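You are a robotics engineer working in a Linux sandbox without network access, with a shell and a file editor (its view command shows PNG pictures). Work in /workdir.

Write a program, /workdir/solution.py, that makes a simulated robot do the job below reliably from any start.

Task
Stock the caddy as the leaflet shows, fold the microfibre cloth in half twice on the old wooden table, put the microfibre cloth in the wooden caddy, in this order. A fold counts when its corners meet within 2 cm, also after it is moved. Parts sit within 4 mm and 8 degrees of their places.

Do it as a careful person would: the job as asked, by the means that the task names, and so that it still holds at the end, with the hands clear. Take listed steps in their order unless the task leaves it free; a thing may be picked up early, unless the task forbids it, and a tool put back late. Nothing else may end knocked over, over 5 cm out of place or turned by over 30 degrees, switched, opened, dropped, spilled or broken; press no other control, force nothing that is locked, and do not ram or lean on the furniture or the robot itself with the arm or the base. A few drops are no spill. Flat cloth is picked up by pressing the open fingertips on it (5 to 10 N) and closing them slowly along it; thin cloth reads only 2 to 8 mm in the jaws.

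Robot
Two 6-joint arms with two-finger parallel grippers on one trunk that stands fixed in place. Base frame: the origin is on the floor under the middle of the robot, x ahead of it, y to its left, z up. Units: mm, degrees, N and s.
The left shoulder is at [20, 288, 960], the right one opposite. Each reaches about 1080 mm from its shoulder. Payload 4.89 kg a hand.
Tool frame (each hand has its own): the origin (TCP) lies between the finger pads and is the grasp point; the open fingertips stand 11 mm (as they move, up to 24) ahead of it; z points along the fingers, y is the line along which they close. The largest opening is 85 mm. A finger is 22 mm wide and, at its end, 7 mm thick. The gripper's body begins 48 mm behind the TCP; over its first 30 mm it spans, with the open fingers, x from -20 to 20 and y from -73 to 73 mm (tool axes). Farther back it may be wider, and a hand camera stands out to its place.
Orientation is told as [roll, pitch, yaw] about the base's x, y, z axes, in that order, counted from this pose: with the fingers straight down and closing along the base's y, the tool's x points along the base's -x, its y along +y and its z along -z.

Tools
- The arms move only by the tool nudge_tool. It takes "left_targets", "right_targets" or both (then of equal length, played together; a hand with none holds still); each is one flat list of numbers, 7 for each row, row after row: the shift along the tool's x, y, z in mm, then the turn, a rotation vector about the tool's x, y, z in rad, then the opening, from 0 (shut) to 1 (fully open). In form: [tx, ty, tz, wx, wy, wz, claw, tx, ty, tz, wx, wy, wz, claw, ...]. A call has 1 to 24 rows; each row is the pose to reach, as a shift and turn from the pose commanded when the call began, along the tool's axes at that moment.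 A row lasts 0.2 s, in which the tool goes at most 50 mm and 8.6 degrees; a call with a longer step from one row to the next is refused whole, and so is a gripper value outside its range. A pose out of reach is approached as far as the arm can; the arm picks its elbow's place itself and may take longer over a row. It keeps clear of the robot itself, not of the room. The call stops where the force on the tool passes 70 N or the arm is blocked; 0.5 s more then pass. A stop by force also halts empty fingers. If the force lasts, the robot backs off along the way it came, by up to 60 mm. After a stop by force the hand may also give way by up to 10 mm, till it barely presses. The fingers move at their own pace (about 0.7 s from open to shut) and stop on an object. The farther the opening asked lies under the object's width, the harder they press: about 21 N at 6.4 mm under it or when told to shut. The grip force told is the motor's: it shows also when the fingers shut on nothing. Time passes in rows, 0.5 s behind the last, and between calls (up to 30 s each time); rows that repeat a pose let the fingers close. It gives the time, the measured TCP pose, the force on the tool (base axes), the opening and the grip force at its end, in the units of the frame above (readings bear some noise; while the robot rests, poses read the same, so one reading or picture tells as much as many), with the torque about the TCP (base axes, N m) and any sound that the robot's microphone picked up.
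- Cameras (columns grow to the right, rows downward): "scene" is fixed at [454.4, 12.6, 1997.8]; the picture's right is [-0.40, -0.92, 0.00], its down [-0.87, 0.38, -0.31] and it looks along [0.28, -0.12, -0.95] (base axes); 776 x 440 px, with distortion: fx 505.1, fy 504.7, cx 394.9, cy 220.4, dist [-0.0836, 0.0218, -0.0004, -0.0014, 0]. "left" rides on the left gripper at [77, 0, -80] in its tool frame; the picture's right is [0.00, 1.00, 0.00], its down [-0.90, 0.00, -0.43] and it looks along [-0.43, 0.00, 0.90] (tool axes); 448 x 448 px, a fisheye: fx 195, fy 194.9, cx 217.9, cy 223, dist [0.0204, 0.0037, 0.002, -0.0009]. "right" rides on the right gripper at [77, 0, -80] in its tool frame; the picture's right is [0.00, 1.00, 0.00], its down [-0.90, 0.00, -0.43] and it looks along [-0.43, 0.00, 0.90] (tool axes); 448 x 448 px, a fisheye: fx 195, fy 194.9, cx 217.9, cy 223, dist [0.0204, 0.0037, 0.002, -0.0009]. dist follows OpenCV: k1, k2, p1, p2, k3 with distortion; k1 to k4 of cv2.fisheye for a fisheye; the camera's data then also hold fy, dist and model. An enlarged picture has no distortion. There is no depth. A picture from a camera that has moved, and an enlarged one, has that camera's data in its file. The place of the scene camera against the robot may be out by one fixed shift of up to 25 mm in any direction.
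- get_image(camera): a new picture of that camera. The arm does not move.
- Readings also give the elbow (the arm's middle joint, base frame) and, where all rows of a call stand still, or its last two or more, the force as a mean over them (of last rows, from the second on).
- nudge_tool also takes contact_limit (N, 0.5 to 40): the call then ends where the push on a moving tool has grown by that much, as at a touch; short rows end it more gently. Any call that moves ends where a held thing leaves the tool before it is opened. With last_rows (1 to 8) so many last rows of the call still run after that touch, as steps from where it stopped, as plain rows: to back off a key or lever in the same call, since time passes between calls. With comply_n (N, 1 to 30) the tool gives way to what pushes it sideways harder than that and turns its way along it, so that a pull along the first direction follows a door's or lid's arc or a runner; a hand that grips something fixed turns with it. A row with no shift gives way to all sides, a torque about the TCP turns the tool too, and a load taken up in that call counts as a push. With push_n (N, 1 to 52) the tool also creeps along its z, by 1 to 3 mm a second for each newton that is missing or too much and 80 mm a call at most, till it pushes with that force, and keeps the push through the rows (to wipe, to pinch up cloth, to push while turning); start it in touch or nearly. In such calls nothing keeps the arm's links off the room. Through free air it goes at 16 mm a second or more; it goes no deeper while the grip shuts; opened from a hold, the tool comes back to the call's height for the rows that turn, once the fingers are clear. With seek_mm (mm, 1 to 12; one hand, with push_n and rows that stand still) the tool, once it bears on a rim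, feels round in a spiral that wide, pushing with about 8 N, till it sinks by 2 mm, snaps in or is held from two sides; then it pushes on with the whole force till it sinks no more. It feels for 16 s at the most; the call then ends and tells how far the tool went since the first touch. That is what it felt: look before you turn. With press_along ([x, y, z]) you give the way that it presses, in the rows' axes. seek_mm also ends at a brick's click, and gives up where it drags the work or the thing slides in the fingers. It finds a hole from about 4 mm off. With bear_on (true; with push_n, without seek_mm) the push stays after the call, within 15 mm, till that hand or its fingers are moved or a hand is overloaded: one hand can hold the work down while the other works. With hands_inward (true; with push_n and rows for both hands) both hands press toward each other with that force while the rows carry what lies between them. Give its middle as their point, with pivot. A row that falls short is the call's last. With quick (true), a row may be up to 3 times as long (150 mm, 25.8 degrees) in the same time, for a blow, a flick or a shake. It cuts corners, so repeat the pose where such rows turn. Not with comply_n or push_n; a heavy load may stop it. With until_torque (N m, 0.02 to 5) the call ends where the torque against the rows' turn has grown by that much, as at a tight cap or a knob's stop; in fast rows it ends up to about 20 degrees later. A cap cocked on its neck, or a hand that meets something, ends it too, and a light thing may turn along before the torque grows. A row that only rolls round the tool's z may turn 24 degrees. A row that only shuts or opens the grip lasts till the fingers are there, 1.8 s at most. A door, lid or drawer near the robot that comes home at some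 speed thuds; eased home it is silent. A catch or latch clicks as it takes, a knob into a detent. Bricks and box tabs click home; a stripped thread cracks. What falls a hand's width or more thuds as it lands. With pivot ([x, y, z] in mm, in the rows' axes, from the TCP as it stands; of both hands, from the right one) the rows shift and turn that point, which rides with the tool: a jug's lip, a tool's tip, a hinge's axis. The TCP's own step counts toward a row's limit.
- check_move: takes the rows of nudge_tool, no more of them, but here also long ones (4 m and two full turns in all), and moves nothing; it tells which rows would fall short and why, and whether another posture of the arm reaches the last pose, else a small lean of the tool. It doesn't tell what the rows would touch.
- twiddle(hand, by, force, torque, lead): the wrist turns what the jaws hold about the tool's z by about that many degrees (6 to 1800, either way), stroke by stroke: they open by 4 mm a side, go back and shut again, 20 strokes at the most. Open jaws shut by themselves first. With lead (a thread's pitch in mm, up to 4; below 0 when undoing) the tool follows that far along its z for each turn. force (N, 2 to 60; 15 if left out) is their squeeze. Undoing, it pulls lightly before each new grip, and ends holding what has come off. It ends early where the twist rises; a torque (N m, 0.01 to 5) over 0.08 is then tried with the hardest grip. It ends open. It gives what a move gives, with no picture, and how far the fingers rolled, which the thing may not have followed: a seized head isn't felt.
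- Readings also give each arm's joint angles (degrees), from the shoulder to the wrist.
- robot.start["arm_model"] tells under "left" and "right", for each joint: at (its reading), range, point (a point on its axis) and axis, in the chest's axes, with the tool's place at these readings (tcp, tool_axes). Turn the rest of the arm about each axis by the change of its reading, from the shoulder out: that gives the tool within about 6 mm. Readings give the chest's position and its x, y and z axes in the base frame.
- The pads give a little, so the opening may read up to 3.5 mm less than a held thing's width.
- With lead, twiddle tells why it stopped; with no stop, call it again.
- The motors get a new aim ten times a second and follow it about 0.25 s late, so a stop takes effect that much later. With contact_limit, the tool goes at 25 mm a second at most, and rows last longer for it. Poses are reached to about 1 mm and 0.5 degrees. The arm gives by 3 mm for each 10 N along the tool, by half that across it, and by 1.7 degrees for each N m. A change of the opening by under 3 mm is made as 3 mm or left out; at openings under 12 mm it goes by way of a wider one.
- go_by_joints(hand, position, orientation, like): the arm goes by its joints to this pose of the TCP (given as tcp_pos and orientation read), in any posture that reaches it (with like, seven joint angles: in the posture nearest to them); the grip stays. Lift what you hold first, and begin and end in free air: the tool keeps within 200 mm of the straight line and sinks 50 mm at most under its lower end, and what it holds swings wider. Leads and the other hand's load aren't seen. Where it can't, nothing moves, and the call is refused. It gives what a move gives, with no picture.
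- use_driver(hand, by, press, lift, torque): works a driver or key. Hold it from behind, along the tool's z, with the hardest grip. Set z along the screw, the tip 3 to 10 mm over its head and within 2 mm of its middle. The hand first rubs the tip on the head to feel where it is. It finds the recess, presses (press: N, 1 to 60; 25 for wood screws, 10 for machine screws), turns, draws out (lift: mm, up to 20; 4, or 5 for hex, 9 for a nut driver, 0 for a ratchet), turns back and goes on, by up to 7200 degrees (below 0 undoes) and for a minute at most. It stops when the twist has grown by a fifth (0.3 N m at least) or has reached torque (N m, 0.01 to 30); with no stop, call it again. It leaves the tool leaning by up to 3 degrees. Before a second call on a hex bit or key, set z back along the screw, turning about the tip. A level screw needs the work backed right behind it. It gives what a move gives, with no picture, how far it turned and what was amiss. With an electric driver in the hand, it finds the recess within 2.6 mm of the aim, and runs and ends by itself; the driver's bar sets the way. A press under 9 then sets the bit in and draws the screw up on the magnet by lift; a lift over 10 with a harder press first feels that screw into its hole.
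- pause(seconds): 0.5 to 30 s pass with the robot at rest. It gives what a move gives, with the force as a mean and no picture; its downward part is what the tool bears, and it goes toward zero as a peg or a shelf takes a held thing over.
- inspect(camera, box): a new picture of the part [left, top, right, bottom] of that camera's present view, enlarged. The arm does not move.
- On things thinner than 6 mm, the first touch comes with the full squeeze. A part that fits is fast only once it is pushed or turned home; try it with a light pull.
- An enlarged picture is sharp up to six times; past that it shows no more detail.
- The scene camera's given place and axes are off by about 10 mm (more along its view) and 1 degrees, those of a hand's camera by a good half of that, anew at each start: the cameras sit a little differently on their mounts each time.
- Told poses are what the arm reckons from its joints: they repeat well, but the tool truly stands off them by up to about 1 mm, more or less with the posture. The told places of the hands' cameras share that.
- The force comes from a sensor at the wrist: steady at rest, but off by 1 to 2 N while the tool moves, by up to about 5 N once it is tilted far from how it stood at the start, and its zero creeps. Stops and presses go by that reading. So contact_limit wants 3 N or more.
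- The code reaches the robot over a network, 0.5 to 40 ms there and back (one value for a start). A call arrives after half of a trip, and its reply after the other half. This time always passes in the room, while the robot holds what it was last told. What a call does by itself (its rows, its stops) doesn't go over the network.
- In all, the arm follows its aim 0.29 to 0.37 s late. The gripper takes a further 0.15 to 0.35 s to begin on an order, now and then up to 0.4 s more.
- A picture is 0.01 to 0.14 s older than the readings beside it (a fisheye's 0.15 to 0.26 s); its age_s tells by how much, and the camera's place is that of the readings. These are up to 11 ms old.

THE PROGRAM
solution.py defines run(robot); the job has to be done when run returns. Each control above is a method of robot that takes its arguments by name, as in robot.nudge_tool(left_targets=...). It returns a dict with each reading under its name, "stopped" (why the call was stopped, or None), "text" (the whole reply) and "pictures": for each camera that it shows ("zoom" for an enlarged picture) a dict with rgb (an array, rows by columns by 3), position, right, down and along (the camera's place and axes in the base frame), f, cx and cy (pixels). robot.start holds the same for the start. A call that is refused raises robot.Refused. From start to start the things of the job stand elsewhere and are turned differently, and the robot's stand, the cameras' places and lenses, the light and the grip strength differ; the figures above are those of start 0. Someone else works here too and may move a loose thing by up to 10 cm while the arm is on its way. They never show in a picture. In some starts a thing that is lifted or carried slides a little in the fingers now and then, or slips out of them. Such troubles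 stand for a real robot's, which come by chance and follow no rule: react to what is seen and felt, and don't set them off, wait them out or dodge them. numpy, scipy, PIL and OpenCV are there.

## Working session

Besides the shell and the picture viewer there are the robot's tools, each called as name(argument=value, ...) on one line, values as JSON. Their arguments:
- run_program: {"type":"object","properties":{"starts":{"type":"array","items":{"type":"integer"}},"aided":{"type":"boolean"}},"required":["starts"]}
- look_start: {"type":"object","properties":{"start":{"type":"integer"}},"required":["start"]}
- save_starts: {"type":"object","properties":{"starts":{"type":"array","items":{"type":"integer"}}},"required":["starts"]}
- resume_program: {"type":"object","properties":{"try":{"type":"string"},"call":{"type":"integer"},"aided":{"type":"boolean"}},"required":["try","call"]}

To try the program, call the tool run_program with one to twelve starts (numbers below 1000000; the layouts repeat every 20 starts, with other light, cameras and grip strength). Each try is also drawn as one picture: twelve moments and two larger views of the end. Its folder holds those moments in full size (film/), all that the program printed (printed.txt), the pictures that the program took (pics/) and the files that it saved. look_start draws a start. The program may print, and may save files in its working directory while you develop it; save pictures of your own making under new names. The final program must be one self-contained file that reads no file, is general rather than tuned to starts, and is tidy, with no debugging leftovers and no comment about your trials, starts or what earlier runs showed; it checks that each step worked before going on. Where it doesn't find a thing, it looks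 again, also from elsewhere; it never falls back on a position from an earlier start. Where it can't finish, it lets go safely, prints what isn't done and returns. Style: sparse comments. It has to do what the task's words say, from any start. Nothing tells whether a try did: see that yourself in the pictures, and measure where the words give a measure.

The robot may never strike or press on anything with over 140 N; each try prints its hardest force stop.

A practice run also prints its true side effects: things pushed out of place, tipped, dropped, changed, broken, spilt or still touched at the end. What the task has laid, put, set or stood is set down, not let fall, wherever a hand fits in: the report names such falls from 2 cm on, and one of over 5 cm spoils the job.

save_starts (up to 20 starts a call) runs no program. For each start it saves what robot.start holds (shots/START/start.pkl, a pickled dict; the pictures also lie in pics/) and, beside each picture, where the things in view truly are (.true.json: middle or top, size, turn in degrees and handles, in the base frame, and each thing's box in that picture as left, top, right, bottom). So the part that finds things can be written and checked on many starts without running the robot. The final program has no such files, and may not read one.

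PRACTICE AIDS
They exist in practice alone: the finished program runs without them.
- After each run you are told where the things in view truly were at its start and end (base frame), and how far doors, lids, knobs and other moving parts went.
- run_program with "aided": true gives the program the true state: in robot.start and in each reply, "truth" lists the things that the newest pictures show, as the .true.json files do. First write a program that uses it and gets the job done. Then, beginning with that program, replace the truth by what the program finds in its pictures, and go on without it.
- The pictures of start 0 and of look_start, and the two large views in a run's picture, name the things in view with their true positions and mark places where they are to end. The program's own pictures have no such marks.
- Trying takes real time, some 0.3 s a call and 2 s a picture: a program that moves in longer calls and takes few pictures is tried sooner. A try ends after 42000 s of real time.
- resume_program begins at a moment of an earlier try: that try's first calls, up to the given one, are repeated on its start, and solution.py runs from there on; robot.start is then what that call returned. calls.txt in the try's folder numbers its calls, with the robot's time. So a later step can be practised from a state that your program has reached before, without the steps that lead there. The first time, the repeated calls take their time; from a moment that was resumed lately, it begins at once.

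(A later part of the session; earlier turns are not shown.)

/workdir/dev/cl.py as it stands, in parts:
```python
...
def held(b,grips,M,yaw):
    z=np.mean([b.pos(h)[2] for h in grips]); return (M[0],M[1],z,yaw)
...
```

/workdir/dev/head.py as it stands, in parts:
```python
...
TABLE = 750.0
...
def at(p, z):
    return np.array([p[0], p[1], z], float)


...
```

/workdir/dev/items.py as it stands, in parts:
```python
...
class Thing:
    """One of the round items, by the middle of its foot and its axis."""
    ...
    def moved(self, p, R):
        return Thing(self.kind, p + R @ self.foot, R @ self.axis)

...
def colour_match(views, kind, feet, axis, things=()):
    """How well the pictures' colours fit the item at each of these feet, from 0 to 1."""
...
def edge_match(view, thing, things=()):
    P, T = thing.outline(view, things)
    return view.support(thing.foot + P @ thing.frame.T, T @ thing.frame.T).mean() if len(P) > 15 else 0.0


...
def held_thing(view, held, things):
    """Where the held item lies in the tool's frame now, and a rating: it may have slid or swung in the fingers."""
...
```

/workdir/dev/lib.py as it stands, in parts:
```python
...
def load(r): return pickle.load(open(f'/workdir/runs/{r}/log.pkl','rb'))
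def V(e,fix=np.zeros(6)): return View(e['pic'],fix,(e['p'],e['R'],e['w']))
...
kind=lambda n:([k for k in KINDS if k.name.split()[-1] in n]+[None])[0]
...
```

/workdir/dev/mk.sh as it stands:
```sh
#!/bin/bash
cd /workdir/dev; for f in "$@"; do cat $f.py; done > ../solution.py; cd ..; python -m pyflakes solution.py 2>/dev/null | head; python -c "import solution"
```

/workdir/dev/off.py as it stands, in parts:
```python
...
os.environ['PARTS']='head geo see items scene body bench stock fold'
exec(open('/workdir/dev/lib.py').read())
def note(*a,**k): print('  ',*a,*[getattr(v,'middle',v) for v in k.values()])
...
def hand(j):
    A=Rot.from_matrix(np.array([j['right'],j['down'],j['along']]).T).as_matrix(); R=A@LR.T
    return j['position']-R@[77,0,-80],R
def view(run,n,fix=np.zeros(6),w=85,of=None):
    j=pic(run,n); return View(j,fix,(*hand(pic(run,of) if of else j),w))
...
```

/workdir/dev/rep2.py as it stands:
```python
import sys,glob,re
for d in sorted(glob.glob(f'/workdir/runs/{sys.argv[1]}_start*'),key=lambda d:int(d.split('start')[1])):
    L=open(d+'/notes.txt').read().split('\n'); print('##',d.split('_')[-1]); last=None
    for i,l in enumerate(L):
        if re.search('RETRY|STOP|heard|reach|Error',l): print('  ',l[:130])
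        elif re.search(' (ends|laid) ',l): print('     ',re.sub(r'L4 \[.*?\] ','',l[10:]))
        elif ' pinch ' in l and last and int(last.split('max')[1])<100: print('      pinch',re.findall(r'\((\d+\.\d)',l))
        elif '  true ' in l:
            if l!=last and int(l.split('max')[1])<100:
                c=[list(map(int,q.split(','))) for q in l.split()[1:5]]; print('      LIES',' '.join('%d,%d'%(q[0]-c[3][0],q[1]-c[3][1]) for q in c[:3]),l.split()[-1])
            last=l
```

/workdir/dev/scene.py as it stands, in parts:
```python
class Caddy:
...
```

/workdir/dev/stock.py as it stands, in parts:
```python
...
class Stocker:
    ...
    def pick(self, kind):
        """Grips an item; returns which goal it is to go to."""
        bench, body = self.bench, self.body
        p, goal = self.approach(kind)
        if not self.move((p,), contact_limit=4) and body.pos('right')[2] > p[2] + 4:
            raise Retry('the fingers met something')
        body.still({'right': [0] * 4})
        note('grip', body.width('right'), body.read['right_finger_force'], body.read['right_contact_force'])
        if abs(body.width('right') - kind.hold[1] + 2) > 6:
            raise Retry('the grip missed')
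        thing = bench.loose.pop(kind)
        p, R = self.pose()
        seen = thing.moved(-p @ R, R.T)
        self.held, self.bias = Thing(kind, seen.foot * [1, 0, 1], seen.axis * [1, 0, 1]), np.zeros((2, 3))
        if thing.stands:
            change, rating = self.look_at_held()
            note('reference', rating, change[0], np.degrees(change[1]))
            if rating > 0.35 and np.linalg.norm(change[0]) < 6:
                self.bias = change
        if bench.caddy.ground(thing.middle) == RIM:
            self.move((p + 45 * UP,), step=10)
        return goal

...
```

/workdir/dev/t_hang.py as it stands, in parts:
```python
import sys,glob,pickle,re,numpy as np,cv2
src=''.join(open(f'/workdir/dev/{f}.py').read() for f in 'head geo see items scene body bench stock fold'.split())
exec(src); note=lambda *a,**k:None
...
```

View /workdir/pics/m.png

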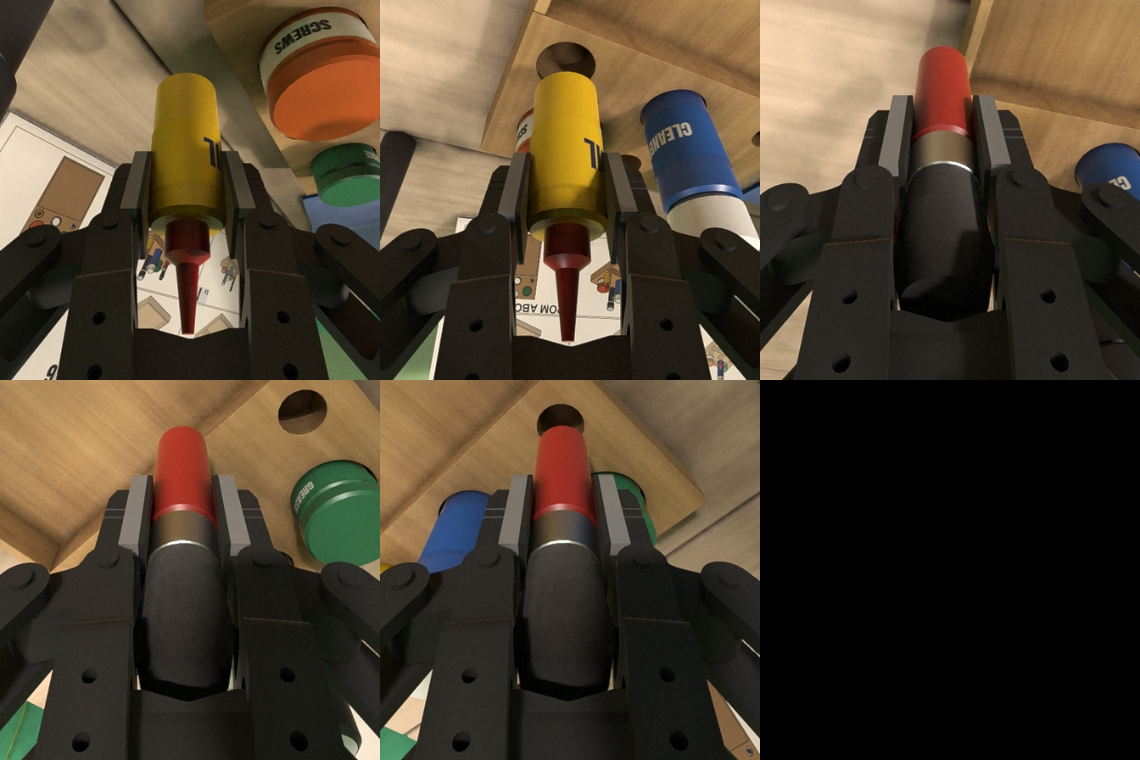

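```bash
cd /workdir && cat > dev/t_held3.py <<'E'
import os,glob; os.environ['PARTS']='head geo see items scene body bench stock'
exec(open('/workdir/dev/lib.py').read())
def rate(view,held,things):
    thing=held.moved(*view.hand[:2])
    return edge_match(view,thing,things)*np.sqrt(colour_match([view],held.kind,thing.foot[None],thing.axis,things)[0])
rows=[]
for d in sorted(glob.glob('/workdir/runs/043_start*'))[int(sys.argv[1])::2]:
    LOG,TT=load(d.split('/')[-1]); caddy=Caddy(TT['pose']); held=None; k=None
    for e in LOG:
        for n in e.get('notes',[]):
            if n[0]=='locate' and n[2]=='1' and k is None: k=kind(n[1])
        if not e['tag'].startswith(('held','reference')): continue
        T=[(np.linalg.norm(np.array(t['centre'])-e['p']),t) for t in e['truth'] if 'centre' in t and kind(t['name']) and 'vice' not in t['name']]
        t=min(T,key=lambda a:a[0]-(a[1]['centre'][2]>816)*30)[1]; K=kind(t['name']); v=V(e,TT['fix']); p,R=e['p'],e['R']
        if e['tag'].startswith('reference'):
            th=Thing(K,at(t['centre'],TABLE)).moved(-p@R,R.T); held,r=held_thing(v,th,[caddy]); c0=(np.array(t['centre'])-p)@R; m0=held.middle; continue
        if held is None or held.kind is not K: continue
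        now,r=held_thing(v,held,[caddy]); c=(np.array(t['centre'])-p)@R
        true=np.linalg.norm(c-c0); est=np.linalg.norm(now.middle-held.middle)
        if true>1.6 or est>1.6: print(d[-3:],e['n'],K.name,'true %.1f est %.1f rating %.2f prior %.2f'%(true,est,r,rate(v,held,[caddy])),flush=True)
        else: rows.append(r-rate(v,held,[caddy]))
        if true>3: held,c0=now,c
print(len(rows),np.percentile(rows,[5,50,95]))
E
(python dev/t_held3.py 0 > /tmp/h0 2>&1 &) ; python dev/t_held3.py 1 > /tmp/h1 2>&1; sleep 15; cat /tmp/h0 /tmp/h1
```

```text
380 138 brush true 0.9 est 2.3 rating 0.76 prior 0.52
382 93 oil bottle true 0.9 est 1.8 rating 0.77 prior 0.29
382 135 brush true 0.9 est 2.0 rating 0.72 prior 0.57
384 37 screw jar true 20.2 est 20.5 rating 0.75 prior 0.29
384 136 torch true 1.3 est 2.1 rating 0.81 prior 0.56
384 160 brush true 0.7 est 1.7 rating 0.80 prior 0.32
386 130 brush true 1.7 est 1.0 rating 0.69 prior 0.64
388 83 oil bottle true 0.4 est 1.7 rating 0.68 prior 0.58
388 128 brush true 0.5 est 9.9 rating 0.60 prior 0.48
394 105 torch true 0.5 est 2.1 rating 0.82 prior 0.42
394 121 brush true 1.2 est 2.3 rating 0.81 prior 0.25
394 125 brush true 1.7 est 2.9 rating 0.78 prior 0.21
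394 128 brush true 1.3 est 3.0 rating 0.81 prior 0.18
83 [-0.02  0.02  0.17]
381 48 grease tub true 6.8 est 7.3 rating 0.91 prior 0.39
383 83 oil bottle true 1.4 est 1.6 rating 0.73 prior 0.37
385 70 cleaner can true 5.0 est 4.9 rating 0.84 prior 0.49
385 121 brush true 0.2 est 1.8 rating 0.69 prior 0.64
385 125 brush true 1.7 est 0.9 rating 0.59 prior 0.50
387 31 screw jar true 1.7 est 0.8 rating 0.84 prior 0.72
389 129 brush true 0.2 est 1.7 rating 0.87 prior 0.54
399 92 oil bottle true 1.0 est 1.8 rating 0.75 prior 0.31
85 [-0.01  0.03  0.28]
```

```bash
cd /workdir && dev/mk.sh head geo see items scene body bench stock fold main spy opt e12
```

```text
(no output)
```

run_program(starts=[366,374,361,365,367,387,380,389,390,391,392,393], aided=true)

```text
start 366: the program ran to its end; ended at 452 s after 214 calls; force stops 0; side effects: none; picture: runs/048_start366/film.png
truly, at the start (base frame, mm): wooden caddy middle [722.0, -184.0, 765.0], turned -87.0 degrees; orange screw jar middle [534.0, -348.0, 780.0], turned 60.0 degrees; green grease tub middle [743.0, -342.0, 776.0], turned -72.0 degrees; blue cleaner can middle [561.0, -428.0, 806.0], turned -101.0 degrees; yellow oil bottle middle [938.0, -328.0, 801.0], turned 58.0 degrees; small black torch middle [796.0, -415.0, 809.0], turned -5.0 degrees; red round brush middle [677.0, -394.0, 803.0], turned -95.0 degrees; microfibre cloth middle [721.0, 116.0, 753.0], its own corners [[570.0, 298.0, 754.0], [543.0, -24.0, 753.0], [863.0, -59.0, 754.0], [892.0, 264.0, 753.0]], 100% lying open; old wooden table top [890.0, 150.0, 750.0], turned -90.0 degrees; wooden caddy top [668.0, -186.0, 756.0], turned -87.0 degrees
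truly, at the end (base frame, mm): wooden caddy middle [722.0, -184.0, 765.0], turned -87.0 degrees; orange screw jar middle [844.0, -237.0, 786.0], turned 56.0 degrees; green grease tub middle [842.0, -121.0, 782.0], turned -72.0 degrees; blue cleaner can middle [798.0, -181.0, 812.0], turned -101.0 degrees; yellow oil bottle middle [795.0, -257.0, 807.0], turned 11.0 degrees; small black torch middle [859.0, -177.0, 815.0], turned -5.0 degrees; red round brush middle [787.0, -106.0, 809.0], turned -166.0 degrees; microfibre cloth middle [665.0, -184.0, 768.0], its own corners [[584.0, -271.0, 767.0], [597.0, -269.0, 776.0], [598.0, -266.0, 759.0], [595.0, -269.0, 764.0]], 27% lying open; old wooden table top [890.0, 150.0, 750.0], turned -90.0 degrees; wooden caddy top [668.0, -186.0, 756.0], turned -87.0 degrees; vice jaw middle [490.0, 630.0, 820.0], slid to 0.0 (shut 0.0, open 80.0); vice screw bar middle [415.0, 630.0, 796.0], turned to 0.0 degrees (shut 0.0, open 200.0); leaflet middle [1054.0, -37.0, 883.0], turned -92.0 degrees
truly, parts that move: vice jaw slides from 0 (shut) to 80 (open) mm: 0 at the start, 0 to 0 on the way, 0 at the end; vice screw bar turns from 0 (shut) to 200 (open) degrees: 0 at the start, 0 to 0 on the way, 0 at the end
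Done: the caddy is stocked, and the cloth lies in it, folded twice.
598,-266,759 595,-269,764 584,-271,767 597,-269,776 max14

start 374: the program ran to its end; ended at 780 s after 312 calls; force stops 0; side effects: none; picture: runs/048_start374/film.png
truly, at the start (base frame, mm): wooden caddy middle [731.0, -183.0, 765.0], turned -88.0 degrees; orange screw jar middle [677.0, -357.0, 780.0], turned 96.0 degrees; green grease tub middle [588.0, -339.0, 776.0], turned -100.0 degrees; blue cleaner can middle [584.0, -440.0, 806.0], turned -61.0 degrees; yellow oil bottle middle [835.0, -401.0, 801.0], turned -178.0 degrees; small black torch middle [1026.0, -310.0, 809.0], turned 103.0 degrees; red round brush middle [744.0, -370.0, 803.0], turned -79.0 degrees; microfibre cloth middle [796.0, 116.0, 753.0], its own corners [[600.0, 249.0, 754.0], [663.0, -68.0, 753.0], [981.0, -12.0, 754.0], [918.0, 305.0, 753.0]], 100% lying open; old wooden table top [940.0, 150.0, 750.0], turned -90.0 degrees; wooden caddy top [677.0, -185.0, 756.0], turned -88.0 degrees
truly, at the end (base frame, mm): wooden caddy middle [732.0, -183.0, 765.0], turned -88.0 degrees; orange screw jar middle [855.0, -235.0, 786.0], turned 95.0 degrees; green grease tub middle [852.0, -120.0, 782.0], turned -100.0 degrees; blue cleaner can middle [808.0, -179.0, 812.0], turned -40.0 degrees; yellow oil bottle middle [804.0, -255.0, 807.0], turned -47.0 degrees; small black torch middle [869.0, -177.0, 815.0], turned -177.0 degrees; red round brush middle [797.0, -103.0, 809.0], turned 128.0 degrees; microfibre cloth middle [675.0, -180.0, 768.0], its own corners [[591.0, -261.0, 768.0], [601.0, -260.0, 777.0], [603.0, -262.0, 759.0], [597.0, -256.0, 764.0]], 27% lying open; old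 wooden table top [940.0, 150.0, 750.0], turned -90.0 degrees; wooden caddy top [677.0, -185.0, 756.0], turned -88.0 degrees; vice jaw middle [540.0, 630.0, 820.0], slid to 0.0 (shut 0.0, open 80.0); vice screw bar middle [465.0, 630.0, 796.0], turned to 0.0 degrees (shut 0.0, open 200.0)
truly, parts that move: vice jaw slides from 0 (shut) to 80 (open) mm: 0 at the start, 0 to 0 on the way, 0 at the end; vice screw bar turns from 0 (shut) to 200 (open) degrees: 0 at the start, 0 to 0 on the way, 0 at the end
Done: the caddy is stocked, and the cloth lies in it, folded twice.
603,-262,759 597,-256,764 591,-261,768 601,-260,777 max12

start 361: the program ran to its end; ended at 426 s after 209 calls; force stops 0; side effects: none; picture: runs/048_start361/film.png
truly, at the start (base frame, mm): wooden caddy middle [698.0, -45.0, 765.0], turned -90.0 degrees; orange screw jar middle [534.0, -260.0, 780.0], turned -48.0 degrees; green grease tub middle [734.0, -195.0, 776.0], turned 138.0 degrees; blue cleaner can middle [920.0, -193.0, 806.0], turned 117.0 degrees; yellow oil bottle middle [842.0, -247.0, 801.0], turned -49.0 degrees; small black torch middle [916.0, -115.0, 809.0], turned 91.0 degrees; red round brush middle [605.0, -225.0, 803.0], turned -70.0 degrees; microfibre cloth middle [760.0, 253.0, 753.0], its own corners [[575.0, 400.0, 754.0], [613.0, 79.0, 753.0], [934.0, 111.0, 754.0], [896.0, 432.0, 753.0]], 100% lying open; old wooden table top [890.0, 300.0, 750.0], turned -90.0 degrees; wooden caddy top [643.0, -45.0, 756.0], turned -90.0 degrees
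truly, at the end (base frame, mm): wooden caddy middle [698.0, -45.0, 765.0], turned -90.0 degrees; orange screw jar middle [819.0, -102.0, 786.0], turned -48.0 degrees; green grease tub middle [821.0, 13.0, 782.0], turned 138.0 degrees; blue cleaner can middle [775.0, -45.0, 812.0], turned 132.0 degrees; yellow oil bottle middle [767.0, -120.0, 807.0], turned -86.0 degrees; small black torch middle [835.0, -44.0, 815.0], turned 77.0 degrees; red round brush middle [768.0, 32.0, 809.0], turned -130.0 degrees; microfibre cloth middle [646.0, -39.0, 768.0], its own corners [[562.0, -116.0, 768.0], [573.0, -118.0, 777.0], [575.0, -124.0, 759.0], [570.0, -119.0, 764.0]], 27% lying open; old wooden table top [890.0, 300.0, 750.0], turned -90.0 degrees; wooden caddy top [644.0, -45.0, 756.0], turned -90.0 degrees; vice jaw middle [490.0, 780.0, 820.0], slid to 0.0 (shut 0.0, open 80.0); vice screw bar middle [415.0, 780.0, 796.0], turned to 0.0 degrees (shut 0.0, open 200.0)
truly, parts that move: vice jaw slides from 0 (shut) to 80 (open) mm: 0 at the start, 0 to 0 on the way, 0 at the end; vice screw bar turns from 0 (shut) to 200 (open) degrees: 0 at the start, 0 to 0 on the way, 0 at the end
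Done: the caddy is stocked, and the cloth lies in it, folded twice.
575,-124,759 570,-119,764 562,-116,768 573,-118,777 max15

start 365: the program ran to its end; ended at 491 s after 219 calls; force stops 0; side effects: none; picture: runs/048_start365/film.png
truly, at the start (base frame, mm): wooden caddy middle [678.0, -143.0, 765.0], turned -90.0 degrees; orange screw jar middle [522.0, -328.0, 780.0], turned 2.0 degrees; green grease tub middle [644.0, -310.0, 776.0], turned -93.0 degrees; blue cleaner can middle [912.0, -334.0, 806.0], turned 153.0 degrees; yellow oil bottle middle [834.0, -379.0, 801.0], turned -28.0 degrees; small black torch middle [756.0, -325.0, 809.0], turned -168.0 degrees; red round brush middle [729.0, -376.0, 803.0], turned -82.0 degrees; microfibre cloth middle [680.0, 223.0, 753.0], its own corners [[509.0, 386.0, 754.0], [518.0, 63.0, 753.0], [841.0, 66.0, 754.0], [832.0, 389.0, 753.0]], 100% lying open; old wooden table top [840.0, 200.0, 750.0], turned -90.0 degrees; wooden caddy top [624.0, -143.0, 756.0], turned -90.0 degrees
truly, at the end (base frame, mm): wooden caddy middle [679.0, -143.0, 765.0], turned -90.0 degrees; orange screw jar middle [799.0, -200.0, 786.0], turned 0.0 degrees; green grease tub middle [801.0, -85.0, 782.0], turned -93.0 degrees; blue cleaner can middle [755.0, -143.0, 812.0], turned 146.0 degrees; yellow oil bottle middle [748.0, -219.0, 807.0], turned 2.0 degrees; small black torch middle [816.0, -142.0, 815.0], turned -168.0 degrees; red round brush middle [747.0, -66.0, 809.0], turned -157.0 degrees; microfibre cloth middle [631.0, -136.0, 768.0], its own corners [[541.0, -211.0, 766.0], [553.0, -216.0, 776.0], [558.0, -216.0, 759.0], [555.0, -211.0, 764.0]], 27% lying open; old wooden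 table top [840.0, 200.0, 750.0], turned -90.0 degrees; wooden caddy top [624.0, -143.0, 756.0], turned -90.0 degrees; vice jaw middle [440.0, 680.0, 820.0], slid to 0.0 (shut 0.0, open 80.0); vice screw bar middle [365.0, 680.0, 796.0], turned to 0.0 degrees (shut 0.0, open 200.0); tumbler middle [750.0, 550.0, 796.0], turned -90.0 degrees
truly, parts that move: vice jaw slides from 0 (shut) to 80 (open) mm: 0 at the start, 0 to 0 on the way, 0 at the end; vice screw bar turns from 0 (shut) to 200 (open) degrees: 0 at the start, 0 to 0 on the way, 0 at the end
Done: the caddy is stocked, and the cloth lies in it, folded twice.
558,-216,759 555,-211,764 541,-211,766 553,-216,776 max17

start 367: the program ran to its end; ended at 457 s after 214 calls; force stops 0; side effects: none; picture: runs/048_start367/film.png
truly, at the start (base frame, mm): wooden caddy middle [748.0, -131.0, 765.0], turned -89.0 degrees; orange screw jar middle [688.0, -296.0, 780.0], turned 10.0 degrees; green grease tub middle [828.0, -351.0, 776.0], turned 2.0 degrees; blue cleaner can middle [762.0, -304.0, 806.0], turned -98.0 degrees; yellow oil bottle middle [910.0, -367.0, 801.0], turned -10.0 degrees; small black torch middle [855.0, -276.0, 809.0], turned -133.0 degrees; red round brush middle [769.0, -367.0, 803.0], turned -93.0 degrees; microfibre cloth middle [753.0, 187.0, 753.0], its own corners [[569.0, 336.0, 754.0], [604.0, 15.0, 753.0], [926.0, 43.0, 754.0], [891.0, 365.0, 753.0]], 100% lying open; old wooden table top [940.0, 200.0, 750.0], turned -90.0 degrees; wooden caddy top [694.0, -132.0, 756.0], turned -89.0 degrees
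truly, at the end (base frame, mm): wooden caddy middle [748.0, -131.0, 765.0], turned -89.0 degrees; orange screw jar middle [870.0, -187.0, 786.0], turned 26.0 degrees; green grease tub middle [870.0, -70.0, 782.0], turned 25.0 degrees; blue cleaner can middle [825.0, -129.0, 812.0], turned -113.0 degrees; yellow oil bottle middle [820.0, -205.0, 807.0], turned 4.0 degrees; small black torch middle [885.0, -126.0, 815.0], turned -35.0 degrees; red round brush middle [815.0, -54.0, 809.0], turned -109.0 degrees; microfibre cloth middle [693.0, -129.0, 768.0], its own corners [[605.0, -208.0, 767.0], [615.0, -208.0, 776.0], [617.0, -206.0, 759.0], [612.0, -201.0, 764.0]], 26% lying open; old wooden table top [940.0, 200.0, 750.0], turned -90.0 degrees; wooden caddy top [694.0, -132.0, 756.0], turned -89.0 degrees; vice jaw middle [540.0, 680.0, 820.0], slid to 0.0 (shut 0.0, open 80.0); vice screw bar middle [465.0, 680.0, 796.0], turned to 0.0 degrees (shut 0.0, open 200.0); leaflet middle [1087.0, -85.0, 883.0], turned -97.0 degrees
truly, parts that move: vice jaw slides from 0 (shut) to 80 (open) mm: 0 at the start, 0 to 0 on the way, 0 at the end; vice screw bar turns from 0 (shut) to 200 (open) degrees: 0 at the start, 0 to 0 on the way, 0 at the end
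Done: the caddy is stocked, and the cloth lies in it, folded twice.
617,-206,759 612,-201,764 605,-208,767 615,-208,776 max12

start 387: the program ran to its end; ended at 450 s after 214 calls; force stops 0; side effects: none; picture: runs/048_start387/film.png
truly, at the start (base frame, mm): wooden caddy middle [748.0, -131.0, 765.0], turned -89.0 degrees; orange screw jar middle [688.0, -296.0, 780.0], turned 10.0 degrees; green grease tub middle [828.0, -351.0, 776.0], turned 2.0 degrees; blue cleaner can middle [762.0, -304.0, 806.0], turned -98.0 degrees; yellow oil bottle middle [910.0, -368.0, 801.0], turned -10.0 degrees; small black torch middle [855.0, -276.0, 809.0], turned -133.0 degrees; red round brush middle [769.0, -367.0, 803.0], turned -93.0 degrees; microfibre cloth middle [753.0, 187.0, 753.0], its own corners [[569.0, 336.0, 754.0], [604.0, 15.0, 753.0], [926.0, 43.0, 754.0], [891.0, 365.0, 753.0]], 100% lying open; old wooden table top [940.0, 200.0, 750.0], turned -90.0 degrees; wooden caddy top [694.0, -132.0, 756.0], turned -89.0 degrees
truly, at the end (base frame, mm): wooden caddy middle [748.0, -131.0, 765.0], turned -89.0 degrees; orange screw jar middle [869.0, -185.0, 786.0], turned 26.0 degrees; green grease tub middle [868.0, -69.0, 782.0], turned 25.0 degrees; blue cleaner can middle [824.0, -129.0, 812.0], turned -83.0 degrees; yellow oil bottle middle [818.0, -205.0, 807.0], turned -18.0 degrees; small black torch middle [885.0, -126.0, 815.0], turned -117.0 degrees; red round brush middle [815.0, -52.0, 809.0], turned -161.0 degrees; microfibre cloth middle [692.0, -128.0, 768.0], its own corners [[606.0, -207.0, 767.0], [620.0, -211.0, 777.0], [618.0, -209.0, 759.0], [618.0, -207.0, 765.0]], 27% lying open; old wooden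 table top [940.0, 200.0, 750.0], turned -90.0 degrees; wooden caddy top [694.0, -132.0, 756.0], turned -89.0 degrees; vice jaw middle [540.0, 680.0, 820.0], slid to 0.0 (shut 0.0, open 80.0); vice screw bar middle [465.0, 680.0, 796.0], turned to 0.0 degrees (shut 0.0, open 200.0); leaflet middle [1087.0, -85.0, 883.0], turned -97.0 degrees
truly, parts that move: vice jaw slides from 0 (shut) to 80 (open) mm: 0 at the start, 0 to 0 on the way, 0 at the end; vice screw bar turns from 0 (shut) to 200 (open) degrees: 0 at the start, 0 to 0 on the way, 0 at the end
Done: the caddy is stocked, and the cloth lies in it, folded twice.
618,-209,759 618,-207,765 606,-207,767 620,-211,777 max14

start 380: the program ran to its end; ended at 472 s after 218 calls; force stops 0; side effects: none; picture: runs/048_start380/film.png
truly, at the start (base frame, mm): wooden caddy middle [730.0, -178.0, 765.0], turned -90.0 degrees; orange screw jar middle [574.0, -337.0, 780.0], turned 13.0 degrees; green grease tub middle [591.0, -418.0, 776.0], turned -176.0 degrees; blue cleaner can middle [662.0, -322.0, 806.0], turned -71.0 degrees; yellow oil bottle middle [955.0, -360.0, 801.0], turned -166.0 degrees; small black torch middle [817.0, -436.0, 809.0], turned 41.0 degrees; red round brush middle [727.0, -393.0, 803.0], turned -77.0 degrees; microfibre cloth middle [700.0, 125.0, 753.0], its own corners [[553.0, 310.0, 754.0], [519.0, -11.0, 753.0], [839.0, -53.0, 754.0], [874.0, 269.0, 753.0]], 100% lying open; old wooden table top [890.0, 150.0, 750.0], turned -90.0 degrees; wooden caddy top [676.0, -178.0, 756.0], turned -90.0 degrees
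truly, at the end (base frame, mm): wooden caddy middle [730.0, -178.0, 765.0], turned -90.0 degrees; orange screw jar middle [849.0, -237.0, 786.0], turned 13.0 degrees; green grease tub middle [853.0, -121.0, 782.0], turned -176.0 degrees; blue cleaner can middle [806.0, -178.0, 812.0], turned -79.0 degrees; yellow oil bottle middle [798.0, -254.0, 807.0], turned -173.0 degrees; small black torch middle [867.0, -179.0, 815.0], turned 41.0 degrees; red round brush middle [800.0, -102.0, 809.0], turned -143.0 degrees; microfibre cloth middle [672.0, -171.0, 768.0], its own corners [[585.0, -249.0, 766.0], [596.0, -252.0, 776.0], [600.0, -251.0, 759.0], [595.0, -246.0, 764.0]], 27% lying open; old wooden table top [890.0, 150.0, 750.0], turned -90.0 degrees; wooden caddy top [676.0, -178.0, 756.0], turned -90.0 degrees; vice jaw middle [490.0, 630.0, 820.0], slid to 0.0 (shut 0.0, open 80.0); vice screw bar middle [415.0, 630.0, 796.0], turned to 0.0 degrees (shut 0.0, open 200.0)
truly, parts that move: vice jaw slides from 0 (shut) to 80 (open) mm: 0 at the start, 0 to 0 on the way, 0 at the end; vice screw bar turns from 0 (shut) to 200 (open) degrees: 0 at the start, 0 to 0 on the way, 0 at the end
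Done: the caddy is stocked, and the cloth lies in it, folded twice.
600,-251,759 595,-246,764 585,-249,766 596,-252,776 max15

start 389: the program ran to its end; ended at 442 s after 211 calls; force stops 0; side effects: none; picture: runs/048_start389/film.png
truly, at the start (base frame, mm): wooden caddy middle [632.0, -157.0, 765.0], turned -90.0 degrees; orange screw jar middle [569.0, -312.0, 780.0], turned -98.0 degrees; green grease tub middle [712.0, -386.0, 776.0], turned 70.0 degrees; blue cleaner can middle [868.0, -179.0, 806.0], turned 130.0 degrees; yellow oil bottle middle [847.0, -265.0, 801.0], turned -93.0 degrees; small black torch middle [488.0, -312.0, 809.0], turned 94.0 degrees; red round brush middle [657.0, -316.0, 803.0], turned -118.0 degrees; microfibre cloth middle [659.0, 183.0, 753.0], its own corners [[518.0, 373.0, 754.0], [473.0, 52.0, 753.0], [792.0, 1.0, 754.0], [837.0, 322.0, 753.0]], 100% lying open; old wooden table top [840.0, 200.0, 750.0], turned -90.0 degrees; wooden caddy top [578.0, -157.0, 756.0], turned -90.0 degrees
truly, at the end (base frame, mm): wooden caddy middle [632.0, -157.0, 765.0], turned -90.0 degrees; orange screw jar middle [752.0, -216.0, 786.0], turned -98.0 degrees; green grease tub middle [754.0, -101.0, 782.0], turned 69.0 degrees; blue cleaner can middle [709.0, -159.0, 812.0], turned 131.0 degrees; yellow oil bottle middle [701.0, -235.0, 807.0], turned -131.0 degrees; small black torch middle [770.0, -157.0, 815.0], turned 94.0 degrees; red round brush middle [701.0, -82.0, 809.0], turned 160.0 degrees; microfibre cloth middle [578.0, -154.0, 768.0], its own corners [[491.0, -234.0, 767.0], [502.0, -235.0, 776.0], [504.0, -232.0, 759.0], [501.0, -233.0, 764.0]], 27% lying open; old wooden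 table top [840.0, 200.0, 750.0], turned -90.0 degrees; wooden caddy top [578.0, -157.0, 756.0], turned -90.0 degrees; vice jaw middle [440.0, 680.0, 820.0], slid to 0.0 (shut 0.0, open 80.0); vice screw bar middle [365.0, 680.0, 796.0], turned to 0.0 degrees (shut 0.0, open 200.0); tumbler middle [750.0, 550.0, 796.0], turned -90.0 degrees
truly, parts that move: vice jaw slides from 0 (shut) to 80 (open) mm: 0 at the start, 0 to 0 on the way, 0 at the end; vice screw bar turns from 0 (shut) to 200 (open) degrees: 0 at the start, 0 to 0 on the way, 0 at the end
Done: the caddy is stocked, and the cloth lies in it, folded twice.
504,-232,759 501,-233,764 491,-234,767 502,-235,776 max13

start 390: the program ran to its end; ended at 429 s after 206 calls; force stops 0; side effects: none; picture: runs/048_start390/film.png
truly, at the start (base frame, mm): wooden caddy middle [647.0, -142.0, 765.0], turned -94.0 degrees; orange screw jar middle [500.0, -357.0, 780.0], turned 4.0 degrees; green grease tub middle [593.0, -309.0, 776.0], turned -87.0 degrees; blue cleaner can middle [942.0, -284.0, 806.0], turned -117.0 degrees; yellow oil bottle middle [750.0, -327.0, 801.0], turned -107.0 degrees; small black torch middle [821.0, -343.0, 809.0], turned 50.0 degrees; red round brush middle [695.0, -335.0, 803.0], turned -109.0 degrees; microfibre cloth middle [701.0, 159.0, 753.0], its own corners [[510.0, 300.0, 754.0], [561.0, -20.0, 753.0], [880.0, 24.0, 754.0], [831.0, 343.0, 753.0]], 100% lying open; old wooden table top [840.0, 200.0, 750.0], turned -90.0 degrees; wooden caddy top [593.0, -138.0, 756.0], turned -94.0 degrees
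truly, at the end (base frame, mm): wooden caddy middle [647.0, -142.0, 765.0], turned -94.0 degrees; orange screw jar middle [764.0, -207.0, 786.0], turned 3.0 degrees; green grease tub middle [773.0, -92.0, 782.0], turned -87.0 degrees; blue cleaner can middle [723.0, -146.0, 812.0], turned -125.0 degrees; yellow oil bottle middle [711.0, -222.0, 807.0], turned -70.0 degrees; small black torch middle [784.0, -150.0, 815.0], turned 50.0 degrees; red round brush middle [722.0, -70.0, 809.0], turned 175.0 degrees; microfibre cloth middle [594.0, -134.0, 768.0], its own corners [[509.0, -211.0, 769.0], [519.0, -215.0, 777.0], [503.0, -202.0, 759.0], [514.0, -204.0, 765.0]], 27% lying open; old wooden table top [840.0, 200.0, 750.0], turned -90.0 degrees; wooden caddy top [593.0, -138.0, 756.0], turned -94.0 degrees; vice jaw middle [440.0, 680.0, 820.0], slid to 0.0 (shut 0.0, open 80.0); vice screw bar middle [365.0, 680.0, 796.0], turned to 0.0 degrees (shut 0.0, open 200.0); tumbler middle [750.0, 550.0, 796.0], turned -90.0 degrees
truly, parts that move: vice jaw slides from 0 (shut) to 80 (open) mm: 0 at the start, 0 to 0 on the way, 0 at the end; vice screw bar turns from 0 (shut) to 200 (open) degrees: 0 at the start, 0 to 0 on the way, 0 at the end
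Done: the caddy is stocked, and the cloth lies in it, folded twice.
503,-202,759 514,-204,765 509,-211,769 519,-215,777 max20

start 391: the program ran to its end; ended at 443 s after 212 calls; force stops 0; side effects: none; picture: runs/048_start391/film.png
truly, at the start (base frame, mm): wooden caddy middle [634.0, -137.0, 765.0], turned -91.0 degrees; orange screw jar middle [497.0, -357.0, 780.0], turned -84.0 degrees; green grease tub middle [939.0, -339.0, 776.0], turned 121.0 degrees; blue cleaner can middle [583.0, -302.0, 806.0], turned 85.0 degrees; yellow oil bottle middle [909.0, -257.0, 801.0], turned 168.0 degrees; small black torch middle [702.0, -299.0, 809.0], turned 6.0 degrees; red round brush middle [758.0, -348.0, 803.0], turned -66.0 degrees; microfibre cloth middle [666.0, 176.0, 753.0], its own corners [[497.0, 341.0, 754.0], [502.0, 18.0, 753.0], [825.0, 17.0, 754.0], [820.0, 340.0, 753.0]], 100% lying open; old wooden table top [840.0, 200.0, 750.0], turned -90.0 degrees; wooden caddy top [580.0, -136.0, 756.0], turned -91.0 degrees
truly, at the end (base frame, mm): wooden caddy middle [634.0, -137.0, 765.0], turned -91.0 degrees; orange screw jar middle [754.0, -198.0, 786.0], turned -84.0 degrees; green grease tub middle [758.0, -83.0, 782.0], turned 121.0 degrees; blue cleaner can middle [710.0, -140.0, 812.0], turned 85.0 degrees; yellow oil bottle middle [701.0, -216.0, 807.0], turned -139.0 degrees; small black torch middle [772.0, -140.0, 815.0], turned 6.0 degrees; red round brush middle [705.0, -62.0, 809.0], turned -148.0 degrees; microfibre cloth middle [583.0, -128.0, 768.0], its own corners [[497.0, -206.0, 769.0], [509.0, -209.0, 777.0], [506.0, -207.0, 759.0], [503.0, -203.0, 764.0]], 27% lying open; old wooden table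 top [840.0, 200.0, 750.0], turned -90.0 degrees; wooden caddy top [580.0, -136.0, 756.0], turned -91.0 degrees; vice jaw middle [440.0, 680.0, 820.0], slid to 0.0 (shut 0.0, open 80.0); vice screw bar middle [365.0, 680.0, 796.0], turned to 0.0 degrees (shut 0.0, open 200.0); tumbler middle [750.0, 550.0, 796.0], turned -90.0 degrees
truly, parts that move: vice jaw slides from 0 (shut) to 80 (open) mm: 0 at the start, 0 to 0 on the way, 0 at the end; vice screw bar turns from 0 (shut) to 200 (open) degrees: 0 at the start, 0 to 0 on the way, 0 at the end
Done: the caddy is stocked, and the cloth lies in it, folded twice.
506,-207,759 503,-203,764 497,-206,769 509,-209,777 max12

start 392: the program ran to its end; ended at 423 s after 205 calls; force stops 0; side effects: none; picture: runs/048_start392/film.png
truly, at the start (base frame, mm): wooden caddy middle [648.0, -145.0, 765.0], turned -90.0 degrees; orange screw jar middle [537.0, -318.0, 780.0], turned -95.0 degrees; green grease tub middle [591.0, -390.0, 776.0], turned 84.0 degrees; blue cleaner can middle [769.0, -321.0, 806.0], turned -95.0 degrees; yellow oil bottle middle [852.0, -385.0, 801.0], turned 54.0 degrees; small black torch middle [916.0, -261.0, 809.0], turned 33.0 degrees; red round brush middle [648.0, -358.0, 803.0], turned -96.0 degrees; microfibre cloth middle [662.0, 219.0, 753.0], its own corners [[458.0, 340.0, 754.0], [541.0, 27.0, 753.0], [854.0, 103.0, 754.0], [772.0, 416.0, 753.0]], 100% lying open; old wooden table top [840.0, 200.0, 750.0], turned -90.0 degrees; wooden caddy top [594.0, -145.0, 756.0], turned -90.0 degrees; leaflet middle [995.0, 37.0, 883.0], turned -85.0 degrees; tumbler middle [750.0, 550.0, 796.0], turned -90.0 degrees
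truly, at the end (base frame, mm): wooden caddy middle [648.0, -145.0, 765.0], turned -90.0 degrees; orange screw jar middle [768.0, -203.0, 786.0], turned -95.0 degrees; green grease tub middle [770.0, -88.0, 782.0], turned 84.0 degrees; blue cleaner can middle [724.0, -146.0, 812.0], turned -102.0 degrees; yellow oil bottle middle [716.0, -221.0, 807.0], turned 93.0 degrees; small black torch middle [785.0, -144.0, 815.0], turned 18.0 degrees; red round brush middle [717.0, -70.0, 809.0], turned -157.0 degrees; microfibre cloth middle [597.0, -141.0, 768.0], its own corners [[514.0, -223.0, 768.0], [526.0, -225.0, 776.0], [523.0, -220.0, 759.0], [519.0, -218.0, 764.0]], 27% lying open; old wooden table top [840.0, 200.0, 750.0], turned -90.0 degrees; wooden caddy top [593.0, -145.0, 756.0], turned -90.0 degrees; vice jaw middle [440.0, 680.0, 820.0], slid to 0.0 (shut 0.0, open 80.0); vice screw bar middle [365.0, 680.0, 796.0], turned to 0.0 degrees (shut 0.0, open 200.0); leaflet middle [995.0, 37.0, 883.0], turned -85.0 degrees; tumbler middle [750.0, 550.0, 796.0], turned -90.0 degrees
truly, parts that move: vice jaw slides from 0 (shut) to 80 (open) mm: 0 at the start, 0 to 0 on the way, 0 at the end; vice screw bar turns from 0 (shut) to 200 (open) degrees: 0 at the start, 0 to 0 on the way, 0 at the end
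Done: the caddy is stocked, and the cloth lies in it, folded twice.
523,-220,759 519,-218,764 514,-223,768 526,-225,776 max12

start 393: the program ran to its end; ended at 452 s after 208 calls; force stops 0; side effects: none; picture: runs/048_start393/film.png
truly, at the start (base frame, mm): wooden caddy middle [654.0, -130.0, 765.0], turned -90.0 degrees; orange screw jar middle [509.0, -343.0, 780.0], turned 2.0 degrees; green grease tub middle [760.0, -347.0, 776.0], turned 58.0 degrees; blue cleaner can middle [664.0, -294.0, 806.0], turned 161.0 degrees; yellow oil bottle middle [577.0, -340.0, 801.0], turned -41.0 degrees; small black torch middle [908.0, -299.0, 809.0], turned -162.0 degrees; red round brush middle [679.0, -383.0, 803.0], turned -102.0 degrees; microfibre cloth middle [670.0, 184.0, 753.0], its own corners [[496.0, 345.0, 754.0], [510.0, 22.0, 753.0], [833.0, 29.0, 754.0], [819.0, 352.0, 753.0]], 100% lying open; old wooden table top [840.0, 200.0, 750.0], turned -90.0 degrees; wooden caddy top [600.0, -130.0, 756.0], turned -90.0 degrees
truly, at the end (base frame, mm): wooden caddy middle [654.0, -130.0, 765.0], turned -90.0 degrees; orange screw jar middle [774.0, -188.0, 786.0], turned 1.0 degrees; green grease tub middle [776.0, -72.0, 782.0], turned 58.0 degrees; blue cleaner can middle [730.0, -130.0, 812.0], turned 176.0 degrees; yellow oil bottle middle [724.0, -207.0, 807.0], turned -78.0 degrees; small black torch middle [791.0, -129.0, 815.0], turned -162.0 degrees; red round brush middle [722.0, -54.0, 809.0], turned -177.0 degrees; microfibre cloth middle [598.0, -128.0, 768.0], its own corners [[515.0, -212.0, 768.0], [526.0, -212.0, 776.0], [527.0, -208.0, 759.0], [524.0, -207.0, 764.0]], 26% lying open; old wooden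 table top [840.0, 200.0, 750.0], turned -90.0 degrees; wooden caddy top [599.0, -130.0, 756.0], turned -90.0 degrees; vice jaw middle [440.0, 680.0, 820.0], slid to 0.0 (shut 0.0, open 80.0); vice screw bar middle [365.0, 680.0, 796.0], turned to 0.0 degrees (shut 0.0, open 200.0); tumbler middle [750.0, 550.0, 796.0], turned -90.0 degrees
truly, parts that move: vice jaw slides from 0 (shut) to 80 (open) mm: 0 at the start, 0 to 0 on the way, 0 at the end; vice screw bar turns from 0 (shut) to 200 (open) degrees: 0 at the start, 0 to 0 on the way, 0 at the end
Done: the caddy is stocked, and the cloth lies in it, folded twice.
527,-208,759 524,-207,764 515,-212,768 526,-212,776 max12
```

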